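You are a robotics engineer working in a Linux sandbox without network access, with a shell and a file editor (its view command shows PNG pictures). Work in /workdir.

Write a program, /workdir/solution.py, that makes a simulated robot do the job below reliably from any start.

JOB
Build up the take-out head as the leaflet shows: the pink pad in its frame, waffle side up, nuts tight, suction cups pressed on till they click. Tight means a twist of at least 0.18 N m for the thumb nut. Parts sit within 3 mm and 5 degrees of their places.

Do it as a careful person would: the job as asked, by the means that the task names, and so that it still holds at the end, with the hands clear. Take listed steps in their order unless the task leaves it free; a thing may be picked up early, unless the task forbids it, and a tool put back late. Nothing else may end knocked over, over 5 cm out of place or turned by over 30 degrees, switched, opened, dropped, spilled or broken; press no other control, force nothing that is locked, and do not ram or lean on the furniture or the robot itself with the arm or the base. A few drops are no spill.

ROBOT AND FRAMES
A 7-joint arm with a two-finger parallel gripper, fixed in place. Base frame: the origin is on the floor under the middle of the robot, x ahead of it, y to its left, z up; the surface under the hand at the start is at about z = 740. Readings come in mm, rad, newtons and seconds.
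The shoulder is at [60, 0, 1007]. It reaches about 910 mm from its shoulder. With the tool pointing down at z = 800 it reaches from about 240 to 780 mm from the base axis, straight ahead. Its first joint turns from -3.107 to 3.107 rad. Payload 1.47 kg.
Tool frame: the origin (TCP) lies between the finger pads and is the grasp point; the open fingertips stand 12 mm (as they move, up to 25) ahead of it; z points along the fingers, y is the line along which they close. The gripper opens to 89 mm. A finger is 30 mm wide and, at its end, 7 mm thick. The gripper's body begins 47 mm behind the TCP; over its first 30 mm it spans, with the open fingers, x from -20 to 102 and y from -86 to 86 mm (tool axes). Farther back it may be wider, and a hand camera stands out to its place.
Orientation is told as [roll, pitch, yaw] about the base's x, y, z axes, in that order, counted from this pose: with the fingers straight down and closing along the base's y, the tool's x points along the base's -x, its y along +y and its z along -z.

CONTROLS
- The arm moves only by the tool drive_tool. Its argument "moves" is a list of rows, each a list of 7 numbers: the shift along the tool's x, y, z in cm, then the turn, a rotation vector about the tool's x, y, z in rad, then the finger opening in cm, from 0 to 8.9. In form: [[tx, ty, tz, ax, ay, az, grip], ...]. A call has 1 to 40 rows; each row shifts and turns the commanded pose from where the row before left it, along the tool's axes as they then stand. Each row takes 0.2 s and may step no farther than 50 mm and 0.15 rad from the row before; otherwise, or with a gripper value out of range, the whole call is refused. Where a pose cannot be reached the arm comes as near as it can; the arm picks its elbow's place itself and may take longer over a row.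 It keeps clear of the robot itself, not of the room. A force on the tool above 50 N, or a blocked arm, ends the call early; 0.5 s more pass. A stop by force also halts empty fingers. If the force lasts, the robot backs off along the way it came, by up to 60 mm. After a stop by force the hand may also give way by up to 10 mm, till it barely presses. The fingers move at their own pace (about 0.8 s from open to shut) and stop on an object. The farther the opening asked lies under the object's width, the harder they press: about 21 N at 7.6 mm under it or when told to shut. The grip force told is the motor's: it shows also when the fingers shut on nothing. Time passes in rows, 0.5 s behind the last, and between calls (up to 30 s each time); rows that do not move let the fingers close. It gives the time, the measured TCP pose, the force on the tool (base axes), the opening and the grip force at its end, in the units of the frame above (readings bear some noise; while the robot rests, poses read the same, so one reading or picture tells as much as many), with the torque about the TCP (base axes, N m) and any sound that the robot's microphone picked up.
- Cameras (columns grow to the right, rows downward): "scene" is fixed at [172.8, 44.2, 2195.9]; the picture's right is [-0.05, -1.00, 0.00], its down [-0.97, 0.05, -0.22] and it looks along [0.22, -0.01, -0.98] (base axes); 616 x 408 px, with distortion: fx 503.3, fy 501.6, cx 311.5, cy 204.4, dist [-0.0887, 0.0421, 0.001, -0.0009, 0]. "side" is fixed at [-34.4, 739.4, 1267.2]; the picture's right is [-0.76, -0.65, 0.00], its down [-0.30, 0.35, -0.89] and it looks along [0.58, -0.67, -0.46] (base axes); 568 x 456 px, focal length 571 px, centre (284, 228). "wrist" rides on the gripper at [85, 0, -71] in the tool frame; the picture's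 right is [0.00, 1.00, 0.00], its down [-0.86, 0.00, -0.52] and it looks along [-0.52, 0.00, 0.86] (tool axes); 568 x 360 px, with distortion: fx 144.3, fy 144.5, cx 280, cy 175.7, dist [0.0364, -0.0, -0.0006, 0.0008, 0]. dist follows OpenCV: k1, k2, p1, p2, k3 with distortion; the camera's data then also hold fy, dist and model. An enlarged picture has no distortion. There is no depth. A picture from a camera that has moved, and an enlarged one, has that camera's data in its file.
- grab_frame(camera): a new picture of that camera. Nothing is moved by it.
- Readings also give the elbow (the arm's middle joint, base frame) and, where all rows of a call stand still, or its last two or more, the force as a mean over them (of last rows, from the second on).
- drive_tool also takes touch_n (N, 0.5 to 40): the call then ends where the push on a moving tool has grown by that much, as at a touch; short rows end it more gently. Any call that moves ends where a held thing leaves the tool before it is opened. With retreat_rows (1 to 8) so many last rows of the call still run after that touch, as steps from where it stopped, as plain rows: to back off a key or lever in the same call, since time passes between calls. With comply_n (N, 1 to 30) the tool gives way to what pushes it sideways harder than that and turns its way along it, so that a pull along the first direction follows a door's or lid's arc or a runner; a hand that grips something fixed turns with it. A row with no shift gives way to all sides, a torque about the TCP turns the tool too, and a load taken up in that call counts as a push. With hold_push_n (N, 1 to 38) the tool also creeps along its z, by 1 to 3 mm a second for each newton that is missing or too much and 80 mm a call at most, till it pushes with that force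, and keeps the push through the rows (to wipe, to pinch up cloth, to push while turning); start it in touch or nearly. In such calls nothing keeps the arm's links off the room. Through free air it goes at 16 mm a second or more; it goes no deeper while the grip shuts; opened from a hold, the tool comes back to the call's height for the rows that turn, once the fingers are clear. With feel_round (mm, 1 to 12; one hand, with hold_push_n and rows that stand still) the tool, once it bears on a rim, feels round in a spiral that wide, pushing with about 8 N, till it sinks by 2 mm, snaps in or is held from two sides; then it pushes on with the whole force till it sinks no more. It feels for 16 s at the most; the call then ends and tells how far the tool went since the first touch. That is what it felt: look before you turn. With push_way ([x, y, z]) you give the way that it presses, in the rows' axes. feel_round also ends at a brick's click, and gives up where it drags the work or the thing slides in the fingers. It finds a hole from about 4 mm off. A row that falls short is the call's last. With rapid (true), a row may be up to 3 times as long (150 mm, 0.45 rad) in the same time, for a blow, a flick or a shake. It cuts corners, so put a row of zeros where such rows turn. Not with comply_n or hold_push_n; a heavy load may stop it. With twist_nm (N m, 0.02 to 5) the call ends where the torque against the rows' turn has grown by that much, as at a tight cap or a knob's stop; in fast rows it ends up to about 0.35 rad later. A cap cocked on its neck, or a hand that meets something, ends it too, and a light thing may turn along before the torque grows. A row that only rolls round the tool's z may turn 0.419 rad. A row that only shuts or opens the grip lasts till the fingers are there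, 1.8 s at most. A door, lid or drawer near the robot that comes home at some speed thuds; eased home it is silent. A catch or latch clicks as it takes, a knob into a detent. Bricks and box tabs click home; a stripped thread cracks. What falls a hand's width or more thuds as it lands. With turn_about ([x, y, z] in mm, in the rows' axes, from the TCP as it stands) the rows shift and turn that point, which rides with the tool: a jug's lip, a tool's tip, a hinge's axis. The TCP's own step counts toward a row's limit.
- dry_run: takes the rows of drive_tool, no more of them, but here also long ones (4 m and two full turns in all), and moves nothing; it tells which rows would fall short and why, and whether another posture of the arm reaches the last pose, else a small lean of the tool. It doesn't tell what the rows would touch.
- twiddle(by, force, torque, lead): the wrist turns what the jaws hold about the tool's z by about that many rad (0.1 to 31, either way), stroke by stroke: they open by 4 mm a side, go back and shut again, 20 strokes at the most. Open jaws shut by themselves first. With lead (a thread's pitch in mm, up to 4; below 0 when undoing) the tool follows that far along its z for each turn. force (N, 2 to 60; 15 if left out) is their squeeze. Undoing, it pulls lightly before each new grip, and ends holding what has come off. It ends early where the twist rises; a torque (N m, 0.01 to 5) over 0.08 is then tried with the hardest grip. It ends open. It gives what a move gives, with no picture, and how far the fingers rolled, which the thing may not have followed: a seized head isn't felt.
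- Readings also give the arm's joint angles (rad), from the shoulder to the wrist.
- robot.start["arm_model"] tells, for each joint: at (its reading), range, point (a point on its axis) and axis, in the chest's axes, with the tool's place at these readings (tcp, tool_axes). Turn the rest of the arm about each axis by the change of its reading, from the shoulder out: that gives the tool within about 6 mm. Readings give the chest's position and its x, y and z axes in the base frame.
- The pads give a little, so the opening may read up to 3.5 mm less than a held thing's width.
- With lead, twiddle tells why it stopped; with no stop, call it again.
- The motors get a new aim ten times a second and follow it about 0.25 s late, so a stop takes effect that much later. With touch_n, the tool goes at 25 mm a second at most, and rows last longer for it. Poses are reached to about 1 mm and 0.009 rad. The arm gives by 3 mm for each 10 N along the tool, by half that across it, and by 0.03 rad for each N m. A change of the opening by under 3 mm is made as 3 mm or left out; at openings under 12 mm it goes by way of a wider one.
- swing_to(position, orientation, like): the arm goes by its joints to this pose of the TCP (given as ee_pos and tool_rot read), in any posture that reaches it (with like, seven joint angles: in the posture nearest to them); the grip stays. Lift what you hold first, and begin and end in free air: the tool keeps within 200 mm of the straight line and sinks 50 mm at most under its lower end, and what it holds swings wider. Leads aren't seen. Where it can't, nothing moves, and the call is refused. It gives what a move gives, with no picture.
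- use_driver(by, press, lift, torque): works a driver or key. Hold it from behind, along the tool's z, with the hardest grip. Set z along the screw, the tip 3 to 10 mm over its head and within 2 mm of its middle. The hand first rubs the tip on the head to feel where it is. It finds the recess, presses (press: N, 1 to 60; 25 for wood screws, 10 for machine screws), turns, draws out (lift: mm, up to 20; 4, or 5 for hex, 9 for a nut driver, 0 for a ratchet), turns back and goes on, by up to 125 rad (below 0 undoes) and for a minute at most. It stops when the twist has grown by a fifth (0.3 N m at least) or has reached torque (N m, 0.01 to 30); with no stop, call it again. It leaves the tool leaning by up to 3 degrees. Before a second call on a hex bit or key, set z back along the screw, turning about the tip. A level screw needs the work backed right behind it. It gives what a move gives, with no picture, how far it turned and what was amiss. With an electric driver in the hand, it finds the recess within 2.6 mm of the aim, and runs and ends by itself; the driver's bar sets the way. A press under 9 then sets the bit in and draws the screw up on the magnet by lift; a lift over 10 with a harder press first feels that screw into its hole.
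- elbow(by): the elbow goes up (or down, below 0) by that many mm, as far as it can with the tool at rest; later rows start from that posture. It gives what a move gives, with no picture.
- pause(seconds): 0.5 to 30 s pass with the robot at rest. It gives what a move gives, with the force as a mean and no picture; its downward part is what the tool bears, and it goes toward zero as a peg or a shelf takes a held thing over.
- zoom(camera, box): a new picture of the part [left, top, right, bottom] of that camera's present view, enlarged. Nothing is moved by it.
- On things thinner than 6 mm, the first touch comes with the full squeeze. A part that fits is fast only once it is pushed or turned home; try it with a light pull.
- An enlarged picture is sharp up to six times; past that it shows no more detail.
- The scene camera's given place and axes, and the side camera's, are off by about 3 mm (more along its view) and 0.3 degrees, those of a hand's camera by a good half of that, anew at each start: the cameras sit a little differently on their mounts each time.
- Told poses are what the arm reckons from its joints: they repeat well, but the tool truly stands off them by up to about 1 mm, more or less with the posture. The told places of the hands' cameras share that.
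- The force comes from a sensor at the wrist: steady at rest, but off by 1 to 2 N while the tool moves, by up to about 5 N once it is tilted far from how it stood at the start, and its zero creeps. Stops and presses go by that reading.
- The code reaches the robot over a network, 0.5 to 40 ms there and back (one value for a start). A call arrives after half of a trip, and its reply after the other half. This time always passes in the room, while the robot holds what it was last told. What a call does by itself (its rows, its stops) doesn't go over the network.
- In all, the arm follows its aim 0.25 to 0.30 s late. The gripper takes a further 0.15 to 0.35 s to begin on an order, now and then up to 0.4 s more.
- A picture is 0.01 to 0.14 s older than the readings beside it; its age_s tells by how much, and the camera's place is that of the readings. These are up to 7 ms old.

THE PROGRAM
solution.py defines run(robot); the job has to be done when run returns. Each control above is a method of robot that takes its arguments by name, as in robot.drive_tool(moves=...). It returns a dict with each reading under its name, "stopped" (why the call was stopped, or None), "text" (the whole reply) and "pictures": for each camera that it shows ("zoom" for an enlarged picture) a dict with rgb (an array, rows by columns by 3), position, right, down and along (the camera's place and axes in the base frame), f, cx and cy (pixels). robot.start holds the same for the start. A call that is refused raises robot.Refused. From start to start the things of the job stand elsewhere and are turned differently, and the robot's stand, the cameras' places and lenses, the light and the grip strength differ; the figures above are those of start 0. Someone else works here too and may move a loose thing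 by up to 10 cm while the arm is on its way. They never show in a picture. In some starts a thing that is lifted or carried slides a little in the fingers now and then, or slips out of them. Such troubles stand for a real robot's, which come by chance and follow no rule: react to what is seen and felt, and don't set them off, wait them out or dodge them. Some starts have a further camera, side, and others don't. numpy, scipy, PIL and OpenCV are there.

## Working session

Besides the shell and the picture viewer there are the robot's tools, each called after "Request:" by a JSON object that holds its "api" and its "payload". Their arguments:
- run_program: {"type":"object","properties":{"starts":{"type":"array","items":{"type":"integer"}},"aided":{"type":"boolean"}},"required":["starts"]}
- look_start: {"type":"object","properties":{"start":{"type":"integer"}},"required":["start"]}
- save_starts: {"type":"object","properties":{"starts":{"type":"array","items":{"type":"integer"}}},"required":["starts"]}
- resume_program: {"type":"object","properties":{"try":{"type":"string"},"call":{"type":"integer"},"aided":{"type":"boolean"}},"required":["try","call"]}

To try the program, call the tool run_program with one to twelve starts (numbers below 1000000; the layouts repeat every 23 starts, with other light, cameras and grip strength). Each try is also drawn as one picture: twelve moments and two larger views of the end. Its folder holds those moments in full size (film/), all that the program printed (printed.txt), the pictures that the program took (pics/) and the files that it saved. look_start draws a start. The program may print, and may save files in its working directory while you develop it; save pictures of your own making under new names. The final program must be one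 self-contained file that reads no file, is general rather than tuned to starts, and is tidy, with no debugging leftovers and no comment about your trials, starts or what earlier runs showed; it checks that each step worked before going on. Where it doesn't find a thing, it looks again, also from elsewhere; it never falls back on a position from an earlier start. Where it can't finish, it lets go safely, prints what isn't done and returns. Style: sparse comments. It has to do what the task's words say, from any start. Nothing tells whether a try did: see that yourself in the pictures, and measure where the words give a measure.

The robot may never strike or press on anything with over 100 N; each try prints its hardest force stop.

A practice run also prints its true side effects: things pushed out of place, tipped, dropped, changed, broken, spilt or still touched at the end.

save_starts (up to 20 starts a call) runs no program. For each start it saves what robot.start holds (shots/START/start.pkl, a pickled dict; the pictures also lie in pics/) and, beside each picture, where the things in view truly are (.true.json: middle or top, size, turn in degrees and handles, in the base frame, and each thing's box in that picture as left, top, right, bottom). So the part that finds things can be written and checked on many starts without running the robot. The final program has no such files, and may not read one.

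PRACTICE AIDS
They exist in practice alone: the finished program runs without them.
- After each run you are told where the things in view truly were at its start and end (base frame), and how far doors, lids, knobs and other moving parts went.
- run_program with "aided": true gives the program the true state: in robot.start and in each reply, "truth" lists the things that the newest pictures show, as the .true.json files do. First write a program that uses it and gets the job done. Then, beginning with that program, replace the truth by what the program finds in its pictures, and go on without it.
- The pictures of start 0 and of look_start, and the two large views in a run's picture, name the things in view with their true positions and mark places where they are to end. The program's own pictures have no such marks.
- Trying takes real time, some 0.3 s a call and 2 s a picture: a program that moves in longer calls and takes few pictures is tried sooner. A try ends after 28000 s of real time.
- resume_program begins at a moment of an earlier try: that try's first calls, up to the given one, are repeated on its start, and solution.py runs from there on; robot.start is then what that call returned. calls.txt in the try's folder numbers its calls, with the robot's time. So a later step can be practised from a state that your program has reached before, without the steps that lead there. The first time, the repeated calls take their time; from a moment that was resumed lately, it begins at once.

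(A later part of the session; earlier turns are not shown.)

```bash
cd /workdir; cat src/a_geom.py src/b_parts.py
```

```text
"""Builds up the take-out head: plate, pad, frame, two nuts, two arms, two nuts, four cups.

Lengths are in mm and angles in rad. Poses are 4 x 4 matrices in the robot's base frame.
"""
import collections
import functools
import itertools
import math

import cv2
import numpy as np
from scipy import ndimage
from scipy.spatial.transform import Rotation

PI = math.pi
UP = np.array([0.0, 0.0, 1.0])
DOWN = np.diag([-1.0, 1.0, -1.0])


class Trouble(Exception):
    """A step did not work out."""


# ---------------------------------------------------------------- geometry

def rot(vector):
    return cv2.Rodrigues(np.asarray(vector, float))[0]


def rotvec(matrix):
    return Rotation.from_matrix(matrix).as_rotvec()


def wrap(angle, period=2 * PI):
    return (angle + period / 2) % period - period / 2


def norm(vector):
    return float(np.linalg.norm(vector))


def pose(place=(0, 0, 0), turn=np.eye(3)):
    result = np.eye(4)
    result[:3, :3], result[:3, 3] = turn, place
    return result


def flat(x=0.0, y=0.0, z=0.0, yaw=0.0):
    return pose((x, y, z), rot(UP * yaw))


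def inverse(at):
    return pose(-at[:3, :3].T @ at[:3, 3], at[:3, :3].T)


def apply(at, points):
    return np.asarray(points, float) @ at[:3, :3].T + at[:3, 3]


def yaw_of(at):
    return math.atan2(at[1, 0], at[0, 0])


def levelled(at):
    return flat(*at[:3, 3], yaw_of(at))


def heading(angle):
    return np.array([math.cos(angle), math.sin(angle), 0.0])


def lean_of(at):
    return math.acos(np.clip(at[2, 2], -1, 1))


def turn_between(first, second):
    """The least turn that takes one unit vector to the other."""
    axis = np.cross(first, second)
    return rot((axis / norm(axis) if norm(axis) > 1e-9 else np.eye(3)[1]) * math.atan2(norm(axis), first @ second))


def shifted(at, shift):
    return pose(at[:3, 3] + shift, at[:3, :3])


def nudged(at, change, axes=np.eye(3)):
    """The pose after a shift and a turn about its own origin, both along the given axes."""
    return pose(at[:3, 3] + axes @ change[:3], rot(axes @ change[3:]) @ at[:3, :3])


class Shape:
    """A thing as points on its edges, to match with pictures, and as convex solids."""

    def __init__(self, step=2.0):
        self.step = step
        self.points, self.tangents = np.zeros((0, 3)), np.zeros((0, 3))
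        self.solids, self.posts = [], []

    def add(self, points, tangents):
        self.points = np.vstack([self.points, points])
        self.tangents = np.vstack([self.tangents, np.broadcast_to(tangents, points.shape)])
        return self

    def line(self, start, end):
        start, way = np.array(start, float), np.subtract(end, start)
        count = max(1, round(norm(way) / self.step))
        return self.add(start + np.outer((np.arange(count) + 0.5) / count, way), way / norm(way))

    def outline(self, length, width, z, x=0.0, y=0.0):
        corners = [(x + i * length / 2, y + j * width / 2, z) for i, j in ((1, 1), (-1, 1), (-1, -1), (1, -1))]
        for k in range(4):
            self.line(corners[k - 1], corners[k])
        return self

    def circle(self, radius, z, x=0.0, y=0.0):
        angles = np.linspace(0, 2 * PI, max(20, round(2 * PI * radius / self.step)), endpoint=False)
        c, s = np.cos(angles), np.sin(angles)
        return self.add(np.c_[x + radius * c, y + radius * s, 0 * c + z], np.c_[-s, c, 0 * c])

    def block(self, length, width, low, high, x=0.0, y=0.0):
        limits = [x + length / 2, y + width / 2, high, length / 2 - x, width / 2 - y, -low]
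        self.solids.append((np.vstack([np.eye(3), -np.eye(3)]), np.array(limits)))
        return self

    def box(self, length, width, low, high, x=0.0, y=0.0):
        for i, j in itertools.product((-0.5, 0.5), repeat=2):
            self.line((x + i * length, y + j * width, low), (x + i * length, y + j * width, high))
        self.outline(length, width, low, x, y).outline(length, width, high, x, y)
        return self.block(length, width, low, high, x, y)

    def drum(self, radius, low, high, x=0.0, y=0.0):
        angles = np.arange(16) * PI / 8
        sides = np.c_[np.cos(angles), np.sin(angles), 0 * angles]
        limits = np.r_[sides @ (x, y, 0) + radius * math.cos(PI / 16), high, -low]
        self.solids.append((np.vstack([sides, UP, -UP]), limits))
        return self

    def post(self, radius, low, high, x=0.0, y=0.0):
        self.posts.append((radius, low, high, x, y))
        return self.drum(radius, low, high, x, y)

    def scaled(self, factors):
        shape = Shape().add(self.points * factors, self.tangents * factors)
        shape.solids = [(sides / factors, limits) for sides, limits in self.solids]
        return shape

    def edges(self, eye):
        """The edge points and their directions, with the posts' outlines as seen from eye."""
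        seen = Shape(self.step).add(self.points, self.tangents)
        for radius, low, high, x, y in self.posts:
            away = math.hypot(eye[0] - x, eye[1] - y)
            if away > 2 * radius:
                for side in (-1, 1):
                    angle = math.atan2(eye[1] - y, eye[0] - x) + side * math.acos(radius / away)
                    foot = (x + radius * math.cos(angle), y + radius * math.sin(angle))
                    seen.line((*foot, low), (*foot, high))
        return seen.points, seen.tangents

    def placed(self, at):
        """The solids with the thing at this pose."""
        turned = [(sides @ at[:3, :3].T, limits) for sides, limits in self.solids]
        return [(sides, limits + sides @ at[:3, 3]) for sides, limits in turned]


def hidden(points, eye, solids):
    """Which of the points have one of the solids between them and the eye."""
    result = np.zeros(len(points), bool)
    for sides, limits in solids:
        room, rate = limits - 0.15 - points @ sides.T, (eye - points) @ sides.T
        share = room / np.where(np.abs(rate) < 1e-9, 1e-9, rate)
        enter = np.where(rate < 0, share, 0).max(axis=1)
        result |= enter < np.minimum(np.where(rate >= 0, share, 1).min(axis=1), 1)
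    return result


def distances(points, solids):
    """How far each point lies from the solids; below zero inside."""
    result = np.full(points.shape[:-1], 1e3)
    for sides, limits in solids:
        result = np.minimum(result, (points @ sides.T - limits).max(axis=-1))
    return result


def clearance(points, solids):
    return distances(points, solids).min()



# ---------------------------------------------------------------- the things

TABLE = 740.0
DECK, GROOVE = 32.2, 28.3            # heights of the head's plate and of its grooves over the table
INNER, OUTER, FITTING = 53.0, 108.0, 48.2   # the studs and an arm's fittings, from the middle
INNER_TIP, OUTER_TIP = 73.0, 56.8
POCKET = 8.4                         # height of the pocket's floor in the backing plate
SHOULDER, NIPPLE = 30.0, 38.0        # where a cup sits on an arm's fitting, and the fitting's tip
PITCH = 1.0
TIGHT = 0.19                         # N m


def head_shape():
    shape = Shape(3.0).outline(194.2, 55.8, DECK).outline(256, 55.8, 21.4).outline(129.5, 109.5, 7.7)
    shape.block(256, 55.8, 21.4, GROOVE).block(194.2, 55.8, 21.4, DECK).block(129.5, 109.5, 0, 7.7).drum(20, 0, 22)
    for side in (-1, 1):
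        shape.outline(9.3, 55.8, DECK, side * 123.3).block(9.3, 55.8, 21.4, DECK, side * 123.3)
        shape.outline(21.5, 55.8, GROOVE, side * OUTER)
    shape.step = 1.6
    for side, (x, foot, tip) in itertools.product((-1, 1), ((INNER, DECK, INNER_TIP), (OUTER, GROOVE, OUTER_TIP))):
        shape.post(2.9, foot, tip - 1, side * x).circle(1.9, tip, side * x)
    return shape


def slab_shape(height, length, width, through):
    shape = Shape().box(127.9, 55.3, 0, height).outline(length, width, height)
    for x, z in itertools.product((-INNER, INNER), (0, height)):
        shape.circle(3.6, z, x)
    return shape.outline(length, width, 0) if through else shape


def pad_shape():
    shape = Shape().box(65.8, 44.1, 1.7, 22.4).outline(63.5, 41.5, 26).block(63.5, 41.5, 0, 26)
    shape.step = 4.0
    for i, j in itertools.product(range(8), range(5)):
        shape.outline(5.3, 5.5, 26, (i - 3.5) * 7.65, (j - 2) * 7.85)
    return shape


def arm_shape():
    shape = Shape().box(119.5, 19.4, 0, 14).circle(3.6, 14).circle(3.6, 0)
    for x in (-FITTING, FITTING):
        corners = [(x + 7.2 * math.cos(k * PI / 3), 7.2 * math.sin(k * PI / 3), 29.8) for k in range(6)]
        for k in range(6):
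            shape.line(corners[k - 1], corners[k]).line((*corners[k][:2], 16), corners[k])
        shape.drum(6.2, 14, 29.8, x).post(3.4, 29.8, 36.5, x).circle(2.0, 37.8, x)
    return shape


def nut_shape():
    shape = Shape(1.1).post(12.9, 8.8, 18).post(8, 0, 8.2).drum(12, 8.2, 19)
    return shape.circle(12.9, 18.2).circle(12.9, 8.8).circle(3.27, 19).circle(8, 8.1).circle(8, 0).circle(4, 0)


def cup_shape():
    shape = Shape(1.1).circle(13.5, 21.3).drum(13.5, 20.7, 21.3).circle(12.5, 12.3).drum(12.5, 11.3, 12.3)
    return shape.post(7.85, 0, 8).drum(8, 8, 21).circle(7.85, 0).circle(3.5, 0)


def leaflet_shape():
    sheet = Shape(7.0).outline(420, 301, 0, 0, 154).outline(403, 262, 0, 0, 142).outline(403, 87.5, 0, 0, 142)
    sheet.outline(201.5, 175, 0, 0, 185.5).line((0, 11, 0), (0, 273, 0)).outline(72.5, 61, 0, 101, 49)
    lean = rot((PI / 3, 0, 0))
    shape = Shape().add(sheet.points @ lean.T, sheet.tangents @ lean.T).block(420, 170, -10, 265, 0, 80)
    sides, limits = shape.solids.pop()
    shape.solids.append((np.vstack([sides, lean[:, 2]]), np.r_[limits, 0]))
    return shape


class Kind:
    """A kind of loose part.

    grip: the height at which the fingers touch it, and how far their tips reach past that.
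    pinches: where else they can hold it, each as a point, the axis that they close along and the width there.
    quarters: the quarter turns that it needs when it stands on an end, on a side and upside down.
    hues: the range of its colour, in degrees.
    """

    def __init__(self, name, count, shape, size, grip, pinches, quarters, hues=None):
        self.name, self.count, self.shape, self.grip, self.pinches, self.hues = name, count, shape, grip, pinches, hues
        self.length, self.width, self.height = self.size = size
        self.round, self.middle, self.radius = self.length == self.width, UP * self.height / 2, norm(size) / 2
        self.turns = np.arange(24) * PI / 12 if self.round else (0, PI)
        self.corners = np.array(list(itertools.product((-0.5, 0.5), (-0.5, 0.5), (0, 1)))) * size
        self.faces = list(zip([*np.eye(3), *-np.eye(3)], (*quarters[:2], 0, *quarters)))

    def resting(self, up):
        """The part's pose when it rests on the origin with this one of its axes pointing up."""
        turn = turn_between(up, UP)
        return pose(UP * (np.abs(up) @ self.size) / 2 - turn @ self.middle, turn)


def slab_pinches(height):
    return [((x, 0, height / 2), 1, 56) for x in (0, -30, 30)] + [((x, 0, height / 2), 2, height) for x in (-45, 45)]


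HEAD, LEAFLET = head_shape(), leaflet_shape()
PLATE = Kind("backing plate", 1, slab_shape(12, 67.2, 45.1, False), (128, 55.6, 12), (7.5, 5),
             slab_pinches(12), (1, 2, 2), (205, 265))
PAD = Kind("pad", 1, pad_shape(), (66, 44, 26), (15, 8),
           [((0, 0, 13), 0, 66), ((0, 0, 13), 1, 44), ((0, 0, 13), 2, 26)], (1, 1, 2), (310, 368))
FRAME = Kind("pad frame", 1, slab_shape(14, 67.4, 45.8, True), (128, 55.6, 14), (8.5, 6), slab_pinches(14), (1, 2, 0))
ARM = Kind("cup arm", 2, arm_shape(), (120, 20, 38), (10, 4),
           [((x, 0, 9), 1, 20) for x in (0, -25, 25)] + [((x, 0, 26), 0, 14) for x in (-FITTING, FITTING)], (3, 1, 2))
NUT = Kind("thumb nut", 4, nut_shape(), (26, 26, 19), (15, 3.5), [((0, 0, z), 1, 26) for z in (12, 15)], (1, 1, 2), (20, 70))
CUP = Kind("suction cup", 4, cup_shape(), (27, 27, 21.5), (16, 12), [((0, 0, 12), 1, 27)], (1, 1, 2), (115, 180))
KINDS = (PLATE, PAD, NUT, CUP, FRAME, ARM)
SQUASHED_CUP = CUP.shape.scaled(np.array([1.02, 0.89, 1]))


class Thing:
    def __init__(self, kind, at):
        self.kind, self.at, self.failures, self.least_match = kind, at, 0, 0.75

    def middle(self):
        return apply(self.at, self.kind.middle)

    def solids(self):
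        return self.kind.shape.placed(self.at)

    def foot(self):
        """How far over the table its lowest point is."""
        return min(self.at[2, 3], apply(self.at, self.kind.shape.points)[:, 2].min()) - TABLE

    def face(self):
        """Its axis that points most nearly up, and the quarter turns that it needs from there."""
        return max(self.kind.faces, key=lambda face: face[0] @ self.at[2, :3])

    def fallen(self):
        return lean_of(self.at) * self.kind.radius > 2.5

    def settle(self, slack):
        """Squares up a pose that is nearly square, and puts it on the table if it is within slack of it."""
        kind, turn = self.kind, self.at[:3, :3]
        if kind.round:
            turn = rot(UP * math.atan2(turn[1, 2], turn[0, 2])) @ rot((0, lean_of(self.at), 0))
        elif kind is FRAME and turn[2, 2] < 0:
            turn = turn * (1, -1, -1)
        up = max((turn @ up for up, _ in kind.faces), key=lambda up: up[2])
        if norm(up - UP) * kind.radius < 2.5:
            turn = turn_between(up, UP) @ turn
        self.at = pose(self.middle() - turn @ kind.middle, turn)
        if self.foot() < slack:
            self.at = shifted(self.at, -UP * self.foot())
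        return self


def fingertip(gap):
    """How far the fingertips stand ahead of the TCP at this opening."""
    return math.sqrt(57 ** 2 - (gap - 17) ** 2 / 4) - 32


def hand_shape(gap):
    """What the hand hides from its own camera, in the tool's axes."""
    shape, tip = Shape().block(76, 110, -200, -80), fingertip(gap)
    for side, (low, high, thick) in itertools.product((-1, 1), ((0, 20, 10), (20, 40, 15), (40, 110, 42))):
        shape.block(33, thick, tip - high, tip - low + 1, 0, side * (gap + thick - 2) / 2)
    return shape


@functools.lru_cache(64)
def hand_points(gap):
    """Points all over the fingers, the body, the camera and the wrist, in the tool's axes."""
    profile = ((0, 7), (8, 8.5), (16, 10), (24, 11), (32, 13), (42, 20), (50, 28), (58, 36), (65, 42), (95, 42))
    points = [(x, side * (gap / 2 + share * thick), fingertip(gap) - height) for height, thick in profile
              for x in np.linspace(-15.5, 15.5, 5) for share in (0, 1) for side in (-1, 1)]
    points += itertools.product((-20, 10, 40, 70, 102), (-26, 0, 26), (-47, -77))
    points += itertools.product((60, 112), (-26, 26), (-105,))
    points += [(55 * math.cos(a), 60 * math.sin(a), -z) for a in np.arange(12) * PI / 6 for z in range(90, 340, 40)]
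    return np.array(points)
```

```bash
cd /workdir; cat src/c_fit.py src/d_find.py
```

```text
# ---------------------------------------------------------------- fitting shapes to pictures

def camera_pose(picture):
    axes = np.array([picture["right"], picture["down"], picture["along"]]).T
    return pose(picture["position"], Rotation.from_matrix(axes).as_matrix())


def edge_maps(image):
    """How clearly an edge runs through each pixel, for 8 directions of its normal; soft shadows drop out."""
    sharp = cv2.GaussianBlur(image, (0, 0), 0.9) - cv2.GaussianBlur(image, (0, 0), 4)
    across, down = (cv2.Sobel(sharp, cv2.CV_32F, *order, scale=1 / 8) for order in ((1, 0), (0, 1)))
    xx, xy, yy = (cv2.GaussianBlur(a.mean(axis=2), (0, 0), 0.8) for a in (across * across, across * down, down * down))
    floor = (0.7 + 0.018 * cv2.GaussianBlur(image.mean(axis=2), (0, 0), 3)) ** 2
    maps = []
    for angle in np.arange(8) * PI / 4:
        lead = np.maximum((xx - yy) * math.cos(angle) + 2 * xy * math.sin(angle), 0)
        maps.append(lead ** 2 / ((xx + yy + 1e-6) * (xx + yy + floor)))
    return np.array(maps, np.float32)


def direction_bins(normals):
    return np.rint(np.arctan2(normals[:, 1], normals[:, 0]) * 8 / PI).astype(int) % 8


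class View:
    """An enlarged picture, the pose of its camera, and the solids that cover part of it."""

    def __init__(self, picture, at, covers=()):
        self.rgb, self.at, self.covers = picture["rgb"], at, covers
        self.image = cv2.GaussianBlur(self.rgb.astype(np.float32), (0, 0), 0.7)
        self.focal, self.centre = picture["f"], np.array([picture["cx"], picture["cy"]]) - 0.5
        self.size = np.array(self.rgb.shape[1::-1])
        self.maps = {}

    def pixels(self, points):
        """Pixels of points that are given in the camera's axes."""
        return self.focal * points[..., :2] / np.maximum(points[..., 2:], 1.0) + self.centre

    def project(self, points):
        return self.pixels(apply(inverse(self.at), points))

    def inside(self, pixels, margin=3):
        return ((pixels >= margin) & (pixels <= self.size - 1 - margin)).all(axis=-1)

    def sample(self, pixels):
        pixels = pixels.astype(np.float32)
        return cv2.remap(self.image, pixels[..., 0], pixels[..., 1], cv2.INTER_LINEAR,
                         borderMode=cv2.BORDER_REPLICATE)

    def edges(self, blur):
        if not self.maps:
            self.maps[0] = edge_maps(self.rgb.astype(np.float32))
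        if blur not in self.maps:
            self.maps[blur] = np.array([cv2.GaussianBlur(layer, (0, 0), blur) for layer in self.maps[0]])
        return self.maps[blur]


class Trace:
    """How sharply a picture changes across each visible edge point of a shape."""

    def __init__(self, view, shape, relative, covers, reach):
        eye = inverse(relative)[:3, 3]
        points, tangents = shape.edges(eye)
        pixels = view.pixels(apply(relative, points))
        along = view.pixels(apply(relative, points + 0.1 * tangents)) - pixels
        keep = ~hidden(points, eye, shape.solids)
        self.possible = int(keep.sum())
        keep &= view.inside(pixels) & ~hidden(apply(view.at @ relative, points), view.at[:3, 3], [*covers, *view.covers])
        self.view, self.points, self.pixels, self.reach = view, points[keep], pixels[keep], reach
        along = along[keep] / np.maximum(np.linalg.norm(along[keep], axis=1, keepdims=True), 1e-9)
        self.normals = along[:, ::-1] * (1, -1)
        self.strength = np.zeros((len(self.points), 2 * reach + 1))
        if len(self.points):
            grid = self.pixels[:, None] + np.arange(-reach - 7, reach + 8)[:, None] * self.normals[:, None]
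            level = sum(view.sample(grid + k * along[:, None]) for k in (-2, -1, 0, 1, 2)) / 5
            slope = np.gradient(level, axis=1)
            slope -= ndimage.median_filter(slope, (1, 11, 1))
            light = ndimage.uniform_filter1d(level.mean(axis=2), 9, axis=1)
            self.slope = np.sqrt((slope ** 2).mean(axis=2))[:, 7:-7]
            self.strength = self.slope / (0.45 + 0.008 * light[:, 7:-7])

    def offsets(self, relative):
        """How far each edge point moves across its edge with the shape at another pose."""
        return ((self.view.pixels(apply(relative, self.points)) - self.pixels) * self.normals).sum(axis=1)

    def peaks(self):
        """For each point the offset of the nearest clear edge in the picture, and its weight."""
        if not len(self.points):
            return np.zeros(0), np.zeros(0)
        left, middle, right = self.slope[:, :-2], self.slope[:, 1:-1], self.slope[:, 2:]
        steps = np.arange(1 - self.reach, self.reach)
        worth = np.where((middle >= left) & (middle > right), self.strength[:, 1:-1], 0)
        best = (np.sqrt(worth) * np.exp(-0.5 * (steps / (0.6 * self.reach)) ** 2)).argmax(axis=1)
        rows = np.arange(len(best))
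        left, middle, right, worth = (a[rows, best] for a in (left, middle, right, worth))
        fine = 0.5 * (left - right) / np.minimum(left - 2 * middle + right, -1e-6)
        return steps[best] + np.clip(fine, -0.5, 0.5), worth ** 2 / (worth ** 2 + 1.5)


def jacobian(trace, relative_of, values, scales):
    here = trace.offsets(relative_of(values))
    steps = np.diag(1e-3 * scales)
    return np.array([trace.offsets(relative_of(values + step)) - here for step in steps]).T * 1e3


def scan(view, shape, guess, spans, covers, axes, count):
    """Tries a grid of changes to the pose; gives the best few and the grid's steps."""
    to_camera, spans = inverse(view.at), np.array(spans, float)
    trace = Trace(view, shape, to_camera @ guess, covers, 2)
    if len(trace.points) < 8:
        return [], 0 * spans
    rows = np.arange(0, len(trace.points), 1 + len(trace.points) // 200)
    points, bins = trace.points[rows], direction_bins(trace.normals[rows])
    moved = [view.project(apply(nudged(guess, step, axes), points)) for step in np.diag(spans) * 1e-3]
    sway = np.percentile(np.linalg.norm(moved - trace.pixels[rows], axis=2), 85, axis=1) * 1e3
    cell = 1.5
    while np.prod(2 * np.rint(sway / cell) + 1) > 40000:
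        cell *= 1.2
    counts = np.rint(sway / cell).astype(int)
    ranges = [np.arange(-n, n + 1) * span / max(n, 1) for n, span in zip(counts, spans)]
    shifts, turns = (np.array(list(itertools.product(*part))) for part in (ranges[:3], ranges[3:]))
    moves = (shifts @ axes.T @ to_camera[:3, :3].T).astype(np.float32)
    maps, scores = view.edges(round(0.45 * cell, 1)), []
    for turn in turns:
        seen = apply(to_camera @ nudged(guess, np.r_[0, 0, 0, turn], axes), points).astype(np.float32)
        pixels = np.clip(view.pixels(seen + moves[:, None]) + 0.5, 0, view.size - 1).astype(np.int32)
        scores.append(maps[bins, pixels[..., 1], pixels[..., 0]].mean(axis=1))
    scores = np.array(scores).T.reshape(2 * counts + 1)
    tops = np.argwhere(scores == ndimage.maximum_filter(scores, 3, mode="nearest"))
    tops = tops[np.argsort(-scores[tuple(tops.T)])[:count]]
    return [np.array([r[i] for r, i in zip(ranges, top)]) for top in tops], spans / np.maximum(counts, 1) * (cell > 2.5)


def refine(sights, shape, values, priors, sigmas):
    """Fits the values to the edges in sights of (view, relative_of, covers).

    Gives the values, the share of edge points that match and the share of them that is in view.
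    """
    values, sigmas = np.array(values, float), np.array(sigmas, float)
    for reach, slack in ((6, 3.0), (4, 2.0), (3, 1.2), (3, 0.8), (3, 0.8)):
        normal, pull = np.eye(len(values)), (priors - values) / sigmas
        matched = seen = possible = 0
        for view, relative_of, covers in sights:
            trace = Trace(view, shape, relative_of(values), covers, reach)
            offsets, weights = trace.peaks()
            moves = jacobian(trace, relative_of, values, sigmas)
            matched += ((weights > 0.5) & (np.abs(offsets) < 1.3)).sum()
            seen, possible = seen + len(offsets), possible + trace.possible
            weights = 0.3 * weights / (1 + (offsets / slack) ** 2) ** 2
            normal += moves.T @ (moves * weights[:, None])
            pull += moves.T @ (weights * offsets)
        values = values + sigmas * np.linalg.solve(normal, pull)
    return values, matched / max(seen, 1), seen / max(possible, 1)


def fit(view, shape, guess, spans, sigmas, covers=(), axes=np.eye(3), tries=3):
    """The pose near guess at which the shape matches the view, the match and the share in view.

    The spans that are searched and the sigmas that are expected are for shifts along the axes
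    and turns about them.
    """
    to_camera, zero, results = inverse(view.at), np.zeros(6), []

    def relative_of(change):
        return to_camera @ nudged(guess, change, axes)

    starts, steps = scan(view, shape, guess, spans, covers, axes, tries)
    for start in starts or [zero]:
        if steps.any():
            start = start + sum(scan(view, shape, nudged(guess, start, axes), 1.3 * steps, covers, axes, 1)[0])
        change, match, share = refine([(view, relative_of, covers)], shape, start, zero, np.maximum(sigmas, 1e-5))
        results.append((nudged(guess, change, axes), match, share))
    return max(results, key=lambda result: result[1])



# ---------------------------------------------------------------- finding things

def tint(colours):
    """Hue in degrees and saturation of colours that are given as shares of the table's."""
    hsv = cv2.cvtColor(np.atleast_2d(colours).astype(np.float32).reshape(-1, 1, 3), cv2.COLOR_RGB2HSV)
    return hsv[:, 0, 0].reshape(np.shape(colours)[:-1]), hsv[:, 0, 1].reshape(np.shape(colours)[:-1])


def coloured(colours, kind, least=0.22):
    hue, saturation = tint(colours)
    return ((hue - kind.hues[0]) % 360 < kind.hues[1] - kind.hues[0]) & (saturation > least)


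class Plan:
    """Several views put together as one picture of a level plane, seen from above."""
    CELL = 2.0

    def __init__(self, views, low, high, height, covers=()):
        self.views, self.low = views, np.array(low, float)
        xs, ys = np.meshgrid(*(np.arange(a, b, self.CELL) for a, b in zip(low, high)))
        grid = np.dstack([xs, ys, 0 * xs + TABLE + height])
        self.colours, self.depth = np.ones(grid.shape, np.float32), np.zeros(xs.shape)
        self.source = np.full(xs.shape, -1)
        for index, view in enumerate(views):
            pixels = view.project(grid)
            depth = np.minimum(pixels, view.size - 1 - pixels).min(axis=2)
            coarse = grid[2::4, 2::4]
            covered = hidden(coarse.reshape(-1, 3), view.at[:3, 3], [*covers, *view.covers]).reshape(coarse.shape[:2])
            depth[cv2.resize(covered.astype(np.float32), xs.shape[::-1]) > 0.1] = 0
            if (depth > 0).sum() > 400:
                image, better = view.sample(np.clip(pixels, -9, 9999)), depth > self.depth
                self.colours[better] = image[better] / np.maximum(np.median(image[depth > 0], axis=0), 1)
                self.depth[better], self.source[better] = depth[better], index
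        self.maps = None

    def cell(self, place):
        cell = np.rint((np.asarray(place)[..., :2] - self.low) / self.CELL).astype(int)
        return tuple(np.clip(cell, 0, np.array(self.depth.shape[::-1]) - 1).T[::-1])

    def view_of(self, place):
        return self.views[self.source[self.cell(place)]]

    def blobs(self, kind):
        """Poses of the patches that have the colour and about the size of this kind."""
        mask = coloured(cv2.GaussianBlur(self.colours, (0, 0), 0.8), kind).astype(np.uint8)
        mask = cv2.morphologyEx(mask, cv2.MORPH_OPEN, np.ones((3, 3)))
        found = []
        for contour in cv2.findContours(mask, cv2.RETR_EXTERNAL, cv2.CHAIN_APPROX_NONE)[0]:
            share = cv2.contourArea(contour) * self.CELL ** 2 / (kind.length * kind.width)
            middle, (a, b), angle = cv2.minAreaRect(contour)
            yaw = math.radians(angle + 90 * (a < b))
            if 0.15 < share < 3.5:
                spare = (max(a, b) * self.CELL - kind.length) / 2
                for along in (-spare, spare) if kind.round and share > 1.4 and spare > 10 else (0,):
                    found.append(flat(*(self.low + np.array(middle) * self.CELL), TABLE, yaw) @ flat(along))
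        return found

    def outlines(self, shape, height, count, turns):
        """The poses at which the shape's edges at this height match best, lengthwise and crosswise."""
        if self.maps is None:
            self.maps = np.array([cv2.GaussianBlur(layer, (0, 0), 0.9) for layer in edge_maps(140 * self.colours)])
        level = np.abs(shape.points[:, 2] - height) < 1
        points, normals = shape.points[level][::2], np.cross(shape.tangents[level][::2], UP)
        groups = (np.abs(normals[:, 0]) > 0.7).astype(int)
        border = int(np.linalg.norm(points[:, :2], axis=1).max() / self.CELL) + 2
        maps, (rows, columns) = np.pad(self.maps, ((0, 0), (border,) * 2, (border,) * 2)), self.depth.shape
        best, best_yaw = np.zeros((2, rows, columns), np.float32)
        for yaw in np.linspace(0, PI, 2 * border if turns else 1, endpoint=False):
            turn, totals = rot(UP * yaw).T, np.zeros((2, rows, columns), np.float32)
            cells = np.rint((points @ turn)[:, :2] / self.CELL).astype(int) + border
            for (column, row), direction, group in zip(cells, direction_bins(normals @ turn), groups):
                totals[group] += maps[direction, row:row + rows, column:column + columns]
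            score = np.sqrt(totals[0] * totals[1] / np.bincount(groups).prod())
            best_yaw[score > best], best = yaw, np.maximum(best, score)
        tops = np.argwhere((best == ndimage.maximum_filter(best, 15)) & (best > 0.12) & (self.depth > 0))
        tops = tops[np.argsort(-best[tuple(tops.T)])[:count]]
        return [flat(*(self.low + top[::-1] * self.CELL), TABLE, best_yaw[tuple(top)]) for top in tops]

    def things(self, kind, covers):
        """What may be things of this kind, with how well each matches, the best first."""
        guesses = self.blobs(kind) if kind.hues else []
        if kind in (FRAME, ARM, NUT):
            outlines = self.outlines(kind.shape, min(kind.height, 19 if kind.round else 14), 14, not kind.round)
            guesses += [at for at in outlines if self.has_colour(kind, at)
                        and all(norm(at[:2, 3] - other[:2, 3]) > 15 for other in guesses)]
        found = []
        for guess in guesses:
            view, turn = self.view_of(guess[:3, 3]), 0 if kind.round else 0.15
            at, match, share = fit(view, kind.shape, guess, (10, 10, 0, 0, 0, turn), (8, 8, 0.3, 0, 0, turn), covers)
            found.append((match * min(1, 2 * share), Thing(kind, at)))
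        return sorted(found, key=lambda pair: -pair[0])

    def has_colour(self, kind, at):
        spots = np.array([(x * kind.length, y * kind.width, 0) for x in (-0.3, 0.3) for y in (-0.2, 0, 0.2)])
        colour = np.median(self.colours[self.cell(apply(at, spots))], axis=0)
        if kind.hues:
            return coloured(colour, kind, 0.1) or colour.min() > 1.1
        return colour.mean() < 0.9 and tint(colour)[1] < 0.33


def attitudes(kind):
    """Turns that cover the ways in which a part may come to lie."""
    if kind.round:
        return [rot(UP * yaw) @ rot((0, lean, 0)) for lean in np.linspace(0, PI, 13)
                for yaw in np.linspace(0, 2 * PI, max(1, round(24 * math.sin(lean))), endpoint=False)]
    rolls = np.arange(-6, 6 if kind is FRAME else 18) * PI / 12
    pitches = np.arange(-6, 7) * PI / 12 if kind is PAD else np.array([*np.arange(-3, 4) * 0.2, -PI / 2, PI / 2])
    yaws = np.linspace(0, PI, 12 if kind is PAD else 30, endpoint=False)
    angles = [(roll, pitch, yaw) for roll, pitch, yaw in itertools.product(rolls, pitches, yaws) if abs(pitch) < 1.5 or roll == 0]
    return Rotation.from_euler("xyz", angles).as_matrix()


def template(view, shape, at, most):
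    """Some of the shape's edge points that face the camera, and their directions in the view."""
    eye = apply(inverse(at), view.at[:3, 3])
    points, tangents = shape.edges(eye)
    rows = np.linspace(0, len(points) - 1, min(len(points), most)).astype(int)
    rows = rows[~hidden(points[rows], eye, shape.solids)]
    along = view.project(apply(at, points[rows] + 0.1 * tangents[rows])) - view.project(apply(at, points[rows]))
    return points[rows], direction_bins(along[:, ::-1] * (1, -1))


def evidence(view, points, directions, cell):
    """How much the view speaks for or against an edge within a cell's width of each point."""
    blur = round(max(1.0, 0.6 * cell * view.focal / norm(points.reshape(-1, 3).mean(axis=0) - view.at[:3, 3])))
    pixels = view.project(points)
    columns, rows = np.moveaxis(np.clip(pixels + 0.5, 0, view.size - 1).astype(int), -1, 0)
    return (np.minimum(1.2 * blur * view.edges(blur)[directions, rows, columns], 1) - 0.35) * view.inside(pixels)


def rough_poses(views, kind, place, solids):
    """The best poses on a coarse grid over this place, two for each range of leans."""
    cell, centre = kind.radius / 17, np.array([*place[:2], TABLE + 48])
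    spans = np.array([20, 20, math.ceil(45 / cell)])
    grid = centre + cell * np.stack(np.mgrid[tuple(slice(-span - 17, span + 18) for span in spans)], axis=-1)
    free = np.minimum(distances(grid, solids), grid[..., 2] - TABLE + 2)
    volumes = [60 * (evidence(view, grid, slice(8), cell) * (free > 1) - (free < -1 - cell)) for view in views]
    volumes = [volume.astype(np.int16, order="C").reshape(8, -1) for volume in volumes]
    # in the flattened grid a shift is one offset, so all shifts of a point are one slice
    shifts = np.mgrid[tuple(slice(2 * span + 1) for span in spans)].reshape(3, -1)
    offsets, ranges = np.ravel_multi_index(shifts, free.shape), [[] for _ in range(7)]
    for turn in attitudes(kind):
        total, at = np.zeros(offsets[-1] + 1, np.int16), pose(centre - turn @ kind.middle, turn)
        for view, volume in zip(views, volumes):
            points, directions = template(view, kind.shape, shifted(at, -25 * UP), 110)
            cells = np.rint((points - kind.middle) @ turn.T / cell).astype(int) + 17
            for first, direction in zip(np.ravel_multi_index(cells.T, free.shape), directions):
                total += volume[direction, first:first + len(total)]
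        top = total[offsets].argmax()
        ranges[round(lean_of(at) * 6 / PI)].append((total[offsets[top]], shifted(at, cell * (shifts[:, top] - spans))))
    return [at for found in ranges for _, at in sorted(found, key=lambda pair: -pair[0])[:2]]


def climb(views, kind, at):
    """Betters a rough pose by trying smaller and smaller changes to it."""
    random, centred = np.random.default_rng(0), at @ pose(kind.middle)
    sizes = np.outer(np.linspace(0, 1.5, 250), np.repeat([0.6, 1.2 / kind.radius], 3))
    for cell in kind.radius / 17 * 0.8 ** np.arange(7):
        changes, scores = random.normal(0, cell * sizes), 0
        turns = Rotation.from_rotvec(changes[:, 3:]).as_matrix() @ centred[:3, :3]
        for view in views:
            points, directions = template(view, kind.shape, centred @ pose(-kind.middle), 300)
            moved = (points - kind.middle) @ turns.transpose(0, 2, 1) + centred[:3, 3] + changes[:, None, :3]
            scores = scores + evidence(view, moved, directions, cell).sum(axis=1)
        centred = nudged(centred, changes[scores.argmax()])
    return centred @ pose(-kind.middle)


def locate(views, kind, place, solids):
    """The thing of this kind that lies, any way up, near this place; and how much of it the views show.

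    The worth is about 1 or more for a thing that is there.
    """
    results = []
    for rough in rough_poses(views, kind, place, solids):
        guess = climb(views, kind, rough)
        sights = [(view, lambda change, view=view: inverse(view.at) @ nudged(guess, change), solids) for view in views]
        change, match, _ = refine(sights, kind.shape, np.zeros(6), np.zeros(6), (3, 3, 3, 0.1, 0.1, 0.1))
        thing = Thing(kind, nudged(guess, change))
        seen = np.mean([len(Trace(view, kind.shape, inverse(view.at) @ thing.at, solids, 2).points) for view in views])
        results.append((thing, (match - 0.4) * seen / (2 * kind.radius) + 0.2 * min(0, thing.foot() + 3)))
    return max(results, key=lambda result: result[1])
```

```bash
cd /workdir; cat src/e_arm.py src/f_eyes.py src/g_bench.py
```

```text
# ---------------------------------------------------------------- moving the arm

def tool_turn(yaw, tilt=0.0):
    """The tool's axes at this yaw, leaning by tilt toward the side of the hand camera."""
    return rot(UP * yaw) @ DOWN @ rot((0, tilt, 0))


class Arm:
    def __init__(self, robot):
        self.robot = robot
        model, chest = robot.start["arm_model"], np.array(robot.start["chest position"])
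        self.zero = np.array(model["at"])
        self.low, self.high = np.array(model["range"]).T
        self.pivots, self.axes = np.array(model["point"]) + chest, np.array(model["axis"])
        self.tool = pose(np.array(model["tcp"]) + chest, Rotation.from_matrix(np.array(model["tool_axes"]).T).as_matrix())
        self.shoulder = self.pivots[0]
        self.clicks, self.swivel = 0, 0.0
        self.note(robot.start)
        self.aim, self.opening = self.at, min(self.gap, 89.0)

    def note(self, reply):
        self.clicks += any(sound in str(reply.get("heard", "")) for sound in ("snap", "click"))
        self.at = pose(reply["ee_pos"], Rotation.from_euler("xyz", reply["tool_rot"]).as_matrix() @ DOWN)
        self.joints, self.twist = np.array(reply["joint angles"]), reply["moment"][2]
        self.gap, self.force = reply["finger_gap"], np.array(reply.get("mean force", reply["contact_force"]))
        return reply

    def bearing(self, place):
        return math.atan2(place[1] - self.shoulder[1], place[0] - self.shoulder[0])

    def distance(self, place):
        return norm(place[:2] - self.shoulder[:2])

    def forward(self, joints):
        total, pivots, axes = np.eye(4), [], []
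        for change, pivot, axis in zip(joints - self.zero, self.pivots, self.axes):
            pivots.append(apply(total, pivot))
            axes.append(total[:3, :3] @ axis)
            turn = rot(axis * change)
            total = total @ pose(pivot - turn @ pivot, turn)
        return total @ self.tool, np.array(pivots), np.array(axes)

    def joints_for(self, goal, spare=0.12):
        """The joint angles that reach the pose with the elbow up, or None."""
        joints = np.array([self.bearing(goal[:3, 3]), 0.5, 0, 1.6, 0, 1.0, PI - self.split(goal)[1]])
        free = [0, 1, 3, 4, 5, 6]
        for _ in range(25):
            at, pivots, axes = self.forward(joints)
            error = np.r_[(goal[:3, 3] - at[:3, 3]) / 300, rotvec(goal[:3, :3] @ at[:3, :3].T)]
            if np.abs(error).max() < 1e-3:
                within = (joints > self.low + spare).all() and (joints < self.high - spare).all()
                return joints if within and joints[3] > 0.5 and joints[5] > 0.15 else None
            rates = np.vstack([np.cross(axes, at[:3, 3] - pivots).T / 300, axes.T])[:, free]
            step = np.linalg.solve(rates.T @ rates + 1e-4 * np.eye(6), rates.T @ error)
            joints[free] += step * min(1.0, 0.4 / np.abs(step).max())
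        return None

    def reaches(self, *goals):
        return all(self.joints_for(goal) is not None for goal in goals)

    def split(self, at):
        """A tool pose's lean as a rotation vector in its own axes, and its yaw from the arm's bearing."""
        axis = np.cross(-UP, at[:3, 2])
        lean = axis * math.atan2(norm(axis), -at[2, 2]) / max(norm(axis), 1e-9)
        level = rot(-lean) @ at[:3, :3]
        return lean @ level, (math.atan2(-level[0, 1], level[1, 1]) - self.bearing(at[:3, 3])) % (2 * PI)

    def path(self, start, goal, step=45.0):
        """Poses along a straight line; the wrist turns the way that its range allows."""
        (lean, yaw), (last_lean, last_yaw) = self.split(start), self.split(goal)
        here, there = start[:3, 3], goal[:3, 3]

        def between(share):
            place = here + share * (there - here)
            level = tool_turn(yaw + share * (last_yaw - yaw) + self.bearing(place))
            return pose(place, level @ rot(lean + share * (last_lean - lean)))

        probes = [between(share)[:3, :3] for share in np.linspace(0, 1, 21)]
        turn = 20 * max(norm(rotvec(first.T @ second)) for first, second in zip(probes, probes[1:]))
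        count = max(1, math.ceil(norm(there - here) / step), math.ceil(turn / 0.135))
        return [between(share) for share in np.arange(1, count + 1) / count]

    def drive(self, poses, still=0, **options):
        """Runs through the poses; gives why the arm stopped early, or None."""
        poses = [self.aim] + list(poses)
        poses += poses[-1:] * still
        steps = [inverse(a) @ b for a, b in zip(poses, poses[1:])]
        rows = [np.r_[s[:3, 3] / 10, rotvec(s[:3, :3]), self.opening / 10].round(7).tolist() for s in steps]
        for first in range(0, len(rows), 40):
            stop = self.note(self.robot.drive_tool(moves=rows[first:first + 40], **options))["stopped"]
            goal = poses[min(first + 40, len(rows))]
            error = np.r_[self.at[:3, 3] - goal[:3, 3], rotvec(self.at[:3, :3] @ goal[:3, :3].T)]
            if stop and "row's line" in stop:
                way = goal[:3, 3] - poses[first][:3, 3]
                self.aim = shifted(goal, way * (error[:3] @ way) / max(way @ way, 1e-9))
            elif stop or norm(error[:3]) > 6 + norm(self.force) or norm(error[3:]) > 0.04:
                self.aim, stop = self.at, stop or "fell short"
            elif norm(self.force) < 3:
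                self.aim = nudged(goal, error * (0.8 if norm(goal[:3, 3] - poses[first][:3, 3]) > 100 else 0.35))
            else:
                self.aim = goal
            if stop:
                return stop
        return None

    def route(self, goals, step=45.0):
        poses = [self.aim]
        for goal in goals:
            poses += self.path(poses[-1], goal, step)
        return poses[1:]

    def move(self, *goals, step=45.0, still=0, **options):
        return self.drive(self.route(goals, step), still, **options)

    def shift(self, way, **options):
        return self.move(shifted(self.aim, way), **options)

    def grip(self, opening):
        self.opening = float(np.clip(opening, 0, 89))
        self.drive([], still=2)

    def raise_elbow(self):
        """The tool stands truest with the elbow straight up."""
        if abs(self.joints[2]) > 0.2 and abs(self.joints[2] - self.swivel) > 0.15:
            self.note(self.robot.elbow(by=150))
            self.swivel = self.joints[2]


# ---------------------------------------------------------------- the cameras

class Eyes:
    def __init__(self, robot, arm):
        self.robot, self.arm = robot, arm
        self.lenses = robot.start["pictures"]
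        self.mount = inverse(arm.at) @ camera_pose(self.lenses["wrist"])
        self.scene = camera_pose(self.lenses["scene"])

    def camera(self, name):
        return self.arm.at @ self.mount if name == "wrist" else self.scene

    def whole_pixels(self, camera, points):
        """Where the points lie in a camera's whole picture."""
        lens = self.lenses[camera]
        seen = apply(inverse(self.camera(camera)), points)
        seen[:, 2] = np.maximum(seen[:, 2], 0.4 * np.linalg.norm(seen[:, :2], axis=1))
        inner = np.array([[lens["f"], 0, lens["cx"]], [0, lens.get("fy", lens["f"]), lens["cy"]], [0, 0, 1]])
        return cv2.projectPoints(seen, np.zeros(3), np.zeros(3), inner, np.array(lens.get("dist", np.zeros(5)), float))[0][:, 0]

    def zoom(self, camera, low, high):
        size = np.array(self.lenses[camera]["rgb"].shape[1::-1], float)
        half = size / 2 * np.clip(((high - low) / size).max(), 1 / 6, 0.98)
        middle = np.clip((low + high) / 2, half, size - half)
        reply = self.robot.zoom(camera=camera, box=[*(middle - half).tolist(), *(middle + half).tolist()])
        covers = hand_shape(self.arm.gap).placed(self.arm.at) if camera == "wrist" else ()
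        return View(reply["pictures"]["zoom"], self.camera(camera), covers)

    def look(self, points, margin=10.0, camera="wrist"):
        """An enlarged picture that shows the points and the margin round them."""
        around = np.vstack([np.reshape(points, (-1, 3)) + (i, j, 0) for i in (-margin, margin) for j in (-margin, margin)])
        pixels = np.clip(self.whole_pixels(camera, around), 0, self.lenses[camera]["rgb"].shape[1::-1])
        return self.zoom(camera, pixels.min(axis=0), pixels.max(axis=0))

    def calibrate(self, views, head):
        """Fits the hand camera's place on the hand, and the head's pose, to views of the head."""
        tools = [view.at @ inverse(self.mount) for view in views]
        fits = [fit(view, HEAD, head, (16, 16, 0, 0, 0, 0.03), (10, 10, 0.1, 0, 0, 0.03)) for view in views]
        good = [(tool, at) for tool, (at, match, _) in zip(tools, fits) if match > 0.55]
        if len(good) < 4:
            raise Trouble("the head doesn't match its pictures")
        rates = np.vstack([np.c_[np.eye(2), -tool[:2, :2]] for tool, _ in good])
        x, y, *offset = np.linalg.lstsq(rates, np.concatenate([at[:2, 3] for _, at in good]), rcond=None)[0]
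        head, mount = flat(x, y, TABLE, np.median([yaw_of(at) for _, at in good])), shifted(self.mount, (*offset, 0))

        def head_at(values):
            return nudged(head, np.r_[values[:3], 0, 0, values[3]])

        def sight(view, tool):
            return view, lambda values: inverse(tool @ nudged(mount, values[4:])) @ head_at(values), ()

        sights, values = list(map(sight, views, tools)), np.zeros(10)
        for _ in range(2):
            values = refine(sights, HEAD, values, np.zeros(10), (2, 2, 0.3, 0.01, *[1.5] * 3, *[0.004] * 3))[0]
        self.mount = nudged(mount, values[4:])
        return head_at(values)


# ---------------------------------------------------------------- what stands where, and how to get at it

SPARE = 9.0        # the fingers open this much wider than a part
HOVER = 48.0       # the hand stands this far back to look
TILTS = (0, 0.17, -0.17, 0.35, -0.35, 0.52, 0.7, 0.85)


# A way to take a part: tool poses that serve alike, the fingers' opening, and the tool's pose
# when it puts the part down on the origin.
Way = collections.namedtuple("Way", "tools opening parked")


def hold_of(kind, tilt=0.0, offset=0.0):
    """The tool's pose in the axes of a part that it holds."""
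    turn, dip = tool_turn(0, tilt), abs(math.sin(tilt))
    tip = (offset, 0, kind.grip[0]) + turn[:, 2] * (kind.grip[1] + 6 * dip)
    back = max(0, 2 + 15.5 * dip - tip[2]) / math.cos(tilt)
    return pose(tip - turn[:, 2] * (fingertip(kind.width) + back), turn)


def plain_ways(thing):
    """The ways to take a part that stands upright, the plainest first."""
    kind = thing.kind
    offsets = (0, 6, 10) if kind.round or kind is PAD else (0, 15, 30, 42)
    holds = {(tilt, side * offset) for tilt in TILTS[:-1] for offset in offsets for side in (-1, 1)}
    for tilt, offset in sorted(holds, key=lambda hold: (abs(hold[0] - 0.01) + 0.3 * (hold[1] / offsets[-1]) ** 2, hold)):
        hold = hold_of(kind, tilt, offset)
        yield Way([thing.at @ flat(yaw=turn) @ hold for turn in kind.turns], kind.width + SPARE, hold)


def turning_holds(thing):
    """Holds on a fallen part that serve both where it lies and on another of its faces, each with a cost."""
    kind, needed = thing.kind, thing.face()[1]
    faces = [(up, quarters, kind.resting(up)) for up, quarters in kind.faces if quarters <= max(0, needed - kind.round)]
    for (point, axis, width), side, angle in itertools.product(kind.pinches, (-1, 1), np.arange(60) * PI / 30):
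        across = side * np.eye(3)[axis]
        along = rot(across * angle)[:, axis - 1]
        turn = np.c_[np.cross(across, along), across, along]
        for (up, quarters, rest), offset in itertools.product(faces, range(-12, 13, 3)):
            steep = -np.array([thing.at[2, :3], up]) @ along
            if up[axis] or steep.min() < 0.45:
                continue
            hold = pose(point + turn @ (offset, 0, -fingertip(width)), turn)
            room = np.array([apply(at @ hold, hand_points(width))[:, 2].min() for at in (thing.at, rest)]) - (TABLE, 0) - 1.8
            lift = np.clip(2.5 * steep[1] - room[1], 0, 5 * kind.round)
            deepest = min(11, *(room + (0, lift + 1e-6)) / steep)
            for depth in {deepest, min(deepest, 4)} if deepest >= 2.5 else ():
                cost = 10 * quarters - 2 * steep.sum() - 0.1 * depth + (offset / 15) ** 2 + abs(point[0]) / 50 + 0.2 * lift
                yield cost, shifted(hold, depth * along), width, shifted(rest, lift * UP)


def turning_ways(thing):
    """The ways to take a fallen part, those that bring it nearest to upright first."""
    kind, body = thing.kind, Shape().block(122, 172, -200, -47, 41)
    turns = kind.turns[::2] if kind.round and abs(thing.at[2, 2]) > 0.95 else (0,)
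    for _, hold, width, rest in sorted(turning_holds(thing), key=lambda found: found[0]):
        if (clearance(apply(hold, hand_points(width + SPARE)), kind.shape.solids) > 1
                and clearance(kind.shape.points, body.placed(hold)) > 2):
            yield Way([thing.at @ flat(yaw=turn) @ hold for turn in turns], width + SPARE, rest @ hold)
    if kind.round:
        ball = flat(*thing.middle()[:2], TABLE + thing.foot())
        for tilt in TILTS[:-1]:
            hold = hold_of(CUP, tilt)
            yield Way([ball @ flat(yaw=turn) @ hold for turn in kind.turns], kind.width + SPARE, hold)


def poke(place, yaw, tilt):
    """The tool's pose with the lowest corner, or the middle, of the shut fingertips at this place."""
    turn = tool_turn(yaw, tilt)
    return pose(place - turn @ (-15 * np.sign(tilt), 0, fingertip(0)), turn)


def backed(tool, distance=HOVER):
    """The pose from which the hand comes in to this one."""
    return shifted(tool, (UP - tool[:3, 2]) * distance / 2)


def moved(thing, at):
    """How far any part of the thing lies from where this pose puts it."""
    ends = np.array([(-1, 0, 0), (1, 0, 0)]) * (thing.kind.length - thing.kind.width) / 2 + thing.kind.middle
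    return min(np.abs(apply(thing.at, ends) - apply(at, ends[::order])).max() for order in (1, -1))


class Bench:
    def __init__(self, arm):
        self.arm, self.head, self.leaflet = arm, None, None
        self.loose, self.built = [], []

    def standing(self):
        """The solids of the leaflet, the head and what is built on it."""
        solids = [solid for thing in self.built for solid in thing.solids()]
        for shape, at in ((HEAD, self.head), (LEAFLET, self.leaflet)):
            solids += [] if at is None else shape.placed(at)
        return solids

    def solids(self, but=None):
        return self.standing() + [solid for thing in self.loose if thing is not but for solid in thing.solids()]

    def missing(self, kind):
        return kind.count - sum(thing.kind is kind for thing in self.loose + self.built)

    def update(self, plan):
        """Takes over the loose things that a plan shows, and keeps those that it can't show; gives the new ones."""
        old, standing, self.loose = self.loose, self.standing(), []
        for kind in KINDS:
            known = [thing for thing in old if thing.kind is kind]
            found = [(match, next((twin for twin in known if moved(twin, thing.at) < 6), thing))
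                     for match, thing in (plan.things(kind, standing) if self.missing(kind) else ()) if match > 0.5]
            found += [(0.6, thing) for thing in known if plan.depth[plan.cell(thing.middle())] < 15]
            self.loose += [thing for thing in known if thing.fallen() or thing.foot() > 1]
            for _, thing in sorted(found, key=lambda pair: -pair[0]):
                core = apply(thing.at, np.linspace(-0.3, 0.3, 7)[:, None] * (kind.length, 0, 0) + 6 * UP)
                if self.missing(kind) and clearance(core, self.solids()) > 2:
                    self.loose.append(thing)
        return [thing for thing in self.loose if thing not in old]

    def room(self, tool, gap, solids):
        """How far the hand stays from everything on its way in to this pose; below 0 where it can't go."""
        points = hand_points(round(gap))
        if apply(tool, points)[:, 2].min() < TABLE + 1 or not self.arm.reaches(tool, backed(tool), shifted(tool, 40 * UP)):
            return -1
        ways = [backed(tool, back) for back in (0, 7, 15, 30, HOVER)] + [shifted(backed(tool), 40 * UP)]
        return clearance(np.vstack([apply(way, points) for way in ways]), solids)

    def best(self, tools, gap, but=None, watch=None):
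        """The tool pose with most room, a free view of the watched points and least turning; or None."""
        solids, now, best, lowest = self.solids(but), self.arm.split(self.arm.aim)[1], None, np.inf

        def turning(tool):
            yaw = self.arm.split(tool)[1]
            return 0.6 * abs(yaw - now) + 3 * max(0, abs(yaw - PI) - 1.9)

        for tool in sorted(tools, key=turning):
            room = self.room(tool, gap, solids) if turning(tool) < lowest else -1
            if room > 1.2:
                cost = turning(tool) + max(0, 9 - room)
                if watch is not None:
                    cost += 12 * hidden(watch, apply(backed(tool), (85, 0, -71)), solids).mean()
                if cost < lowest:
                    best, lowest = tool, cost
        return best

    def grasp(self, thing, at, tools, gap):
        """The best of these tool poses on the thing when it stands at this pose; or None."""
        return self.best(tools, gap, thing, apply(at, thing.kind.corners * (0.7, 0.7, 0.8) + 3 * UP))

    def placing(self, thing, goal, way):
        """The best tool pose for putting the thing at its goal; or None."""
        return self.grasp(thing, goal, [goal @ flat(yaw=turn) @ way.parked for turn in thing.kind.turns], way.opening)

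    def choose(self, thing, ways, goal=None):
        """The first of the ways that can take the thing and suits the goal, with only its best tool pose left; or None."""
        for way in ways(thing):
            tool = self.grasp(thing, thing.at, way.tools, way.opening)
            if tool is not None and (goal is None or self.placing(thing, goal, way) is not None):
                return way._replace(tools=[tool])
        return None

    def slides(self, thing, tool, gap, lengths):
        """The level shifts along which the hand can draw the thing, each with the room that it then has."""
        solids, points = self.solids(thing), apply(thing.at, thing.kind.shape.points[::3])
        both = np.vstack([points, apply(tool, hand_points(round(gap)))])
        start = clearance(both, solids)
        for angle in np.arange(16) * PI / 8:
            for length in range(6, max(lengths) + 1, 6):
                shift = heading(angle) * length
                if clearance(both + shift, solids) < min(start - 0.3 + 0.03 * length, 6):
                    break
                if length in lengths and self.arm.reaches(shifted(tool, shift), shifted(tool, shift + 40 * UP)):
                    yield shift, self.headroom(thing, shift)

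    def headroom(self, thing, shift=(0, 0, 0)):
        """How far the thing stays from the others when it is lifted."""
        points = apply(thing.at, thing.kind.shape.points[::2]) + shift
        return clearance(np.vstack([points + UP * up for up in (0, 8, 16, 24)]), self.solids(thing))

    def handles(self, thing):
        """The ways to drag a long part: in a slab's recess, or by a fitting of an arm."""
        for tilt in (tilt for tilt in TILTS if tilt >= 0):
            tools = []
            for yaw in self.arm.bearing(thing.middle()) + PI + np.arange(-8, 9) * 0.3:
                if thing.kind is ARM:
                    turn, height = tool_turn(yaw, tilt), 17 + 11 * math.tan(min(tilt, 0.7))
                    tools += [pose(apply(thing.at, (x, 0, height)) - turn[:, 2] * fingertip(14), turn)
                              for x in (-FITTING, FITTING)]
                else:
                    floor, lead = POCKET if thing.kind is PLATE else 2, heading(yaw) * max(0, 15 - 19 * tilt) * (tilt > 0)
                    tools += [poke(apply(thing.at, (x, 0, floor)) + lead, yaw, tilt) for x in ((0, -12, 12) if tilt > 0.6 else (0,))]
            yield Way(tools, 24 if thing.kind is ARM else 0, None)

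    def parking(self, thing, way, near):
        """The tool pose that puts the held thing down in easy reach, away from everything else; or None."""
        solids, places = self.solids(), [np.array([x, y, TABLE]) for x in range(340, 581, 30) for y in range(-240, 421, 30)]

        def cost(place):
            crowding = max(0, thing.kind.length / 2 + 70 - clearance(place + np.outer((5, 25), UP), solids))
            return 8 * crowding + 8 * max(0, self.arm.distance(place) - 600) + norm(place[:2] - near[:2])

        for place in sorted(places, key=cost)[:60]:
            tools = [flat(*place, yaw) @ way.parked for yaw in np.arange(12) * PI / 6]
            if thing.fallen():
                # leaning sideways leaves the part well placed for its next quarter turn
                tools = [tool for tool in tools if abs(tool[:3, 1] @ heading(self.arm.bearing(place))) > 0.8]
            tool = self.best(tools, way.opening)
            if tool is not None:
                return tool
        return None
```

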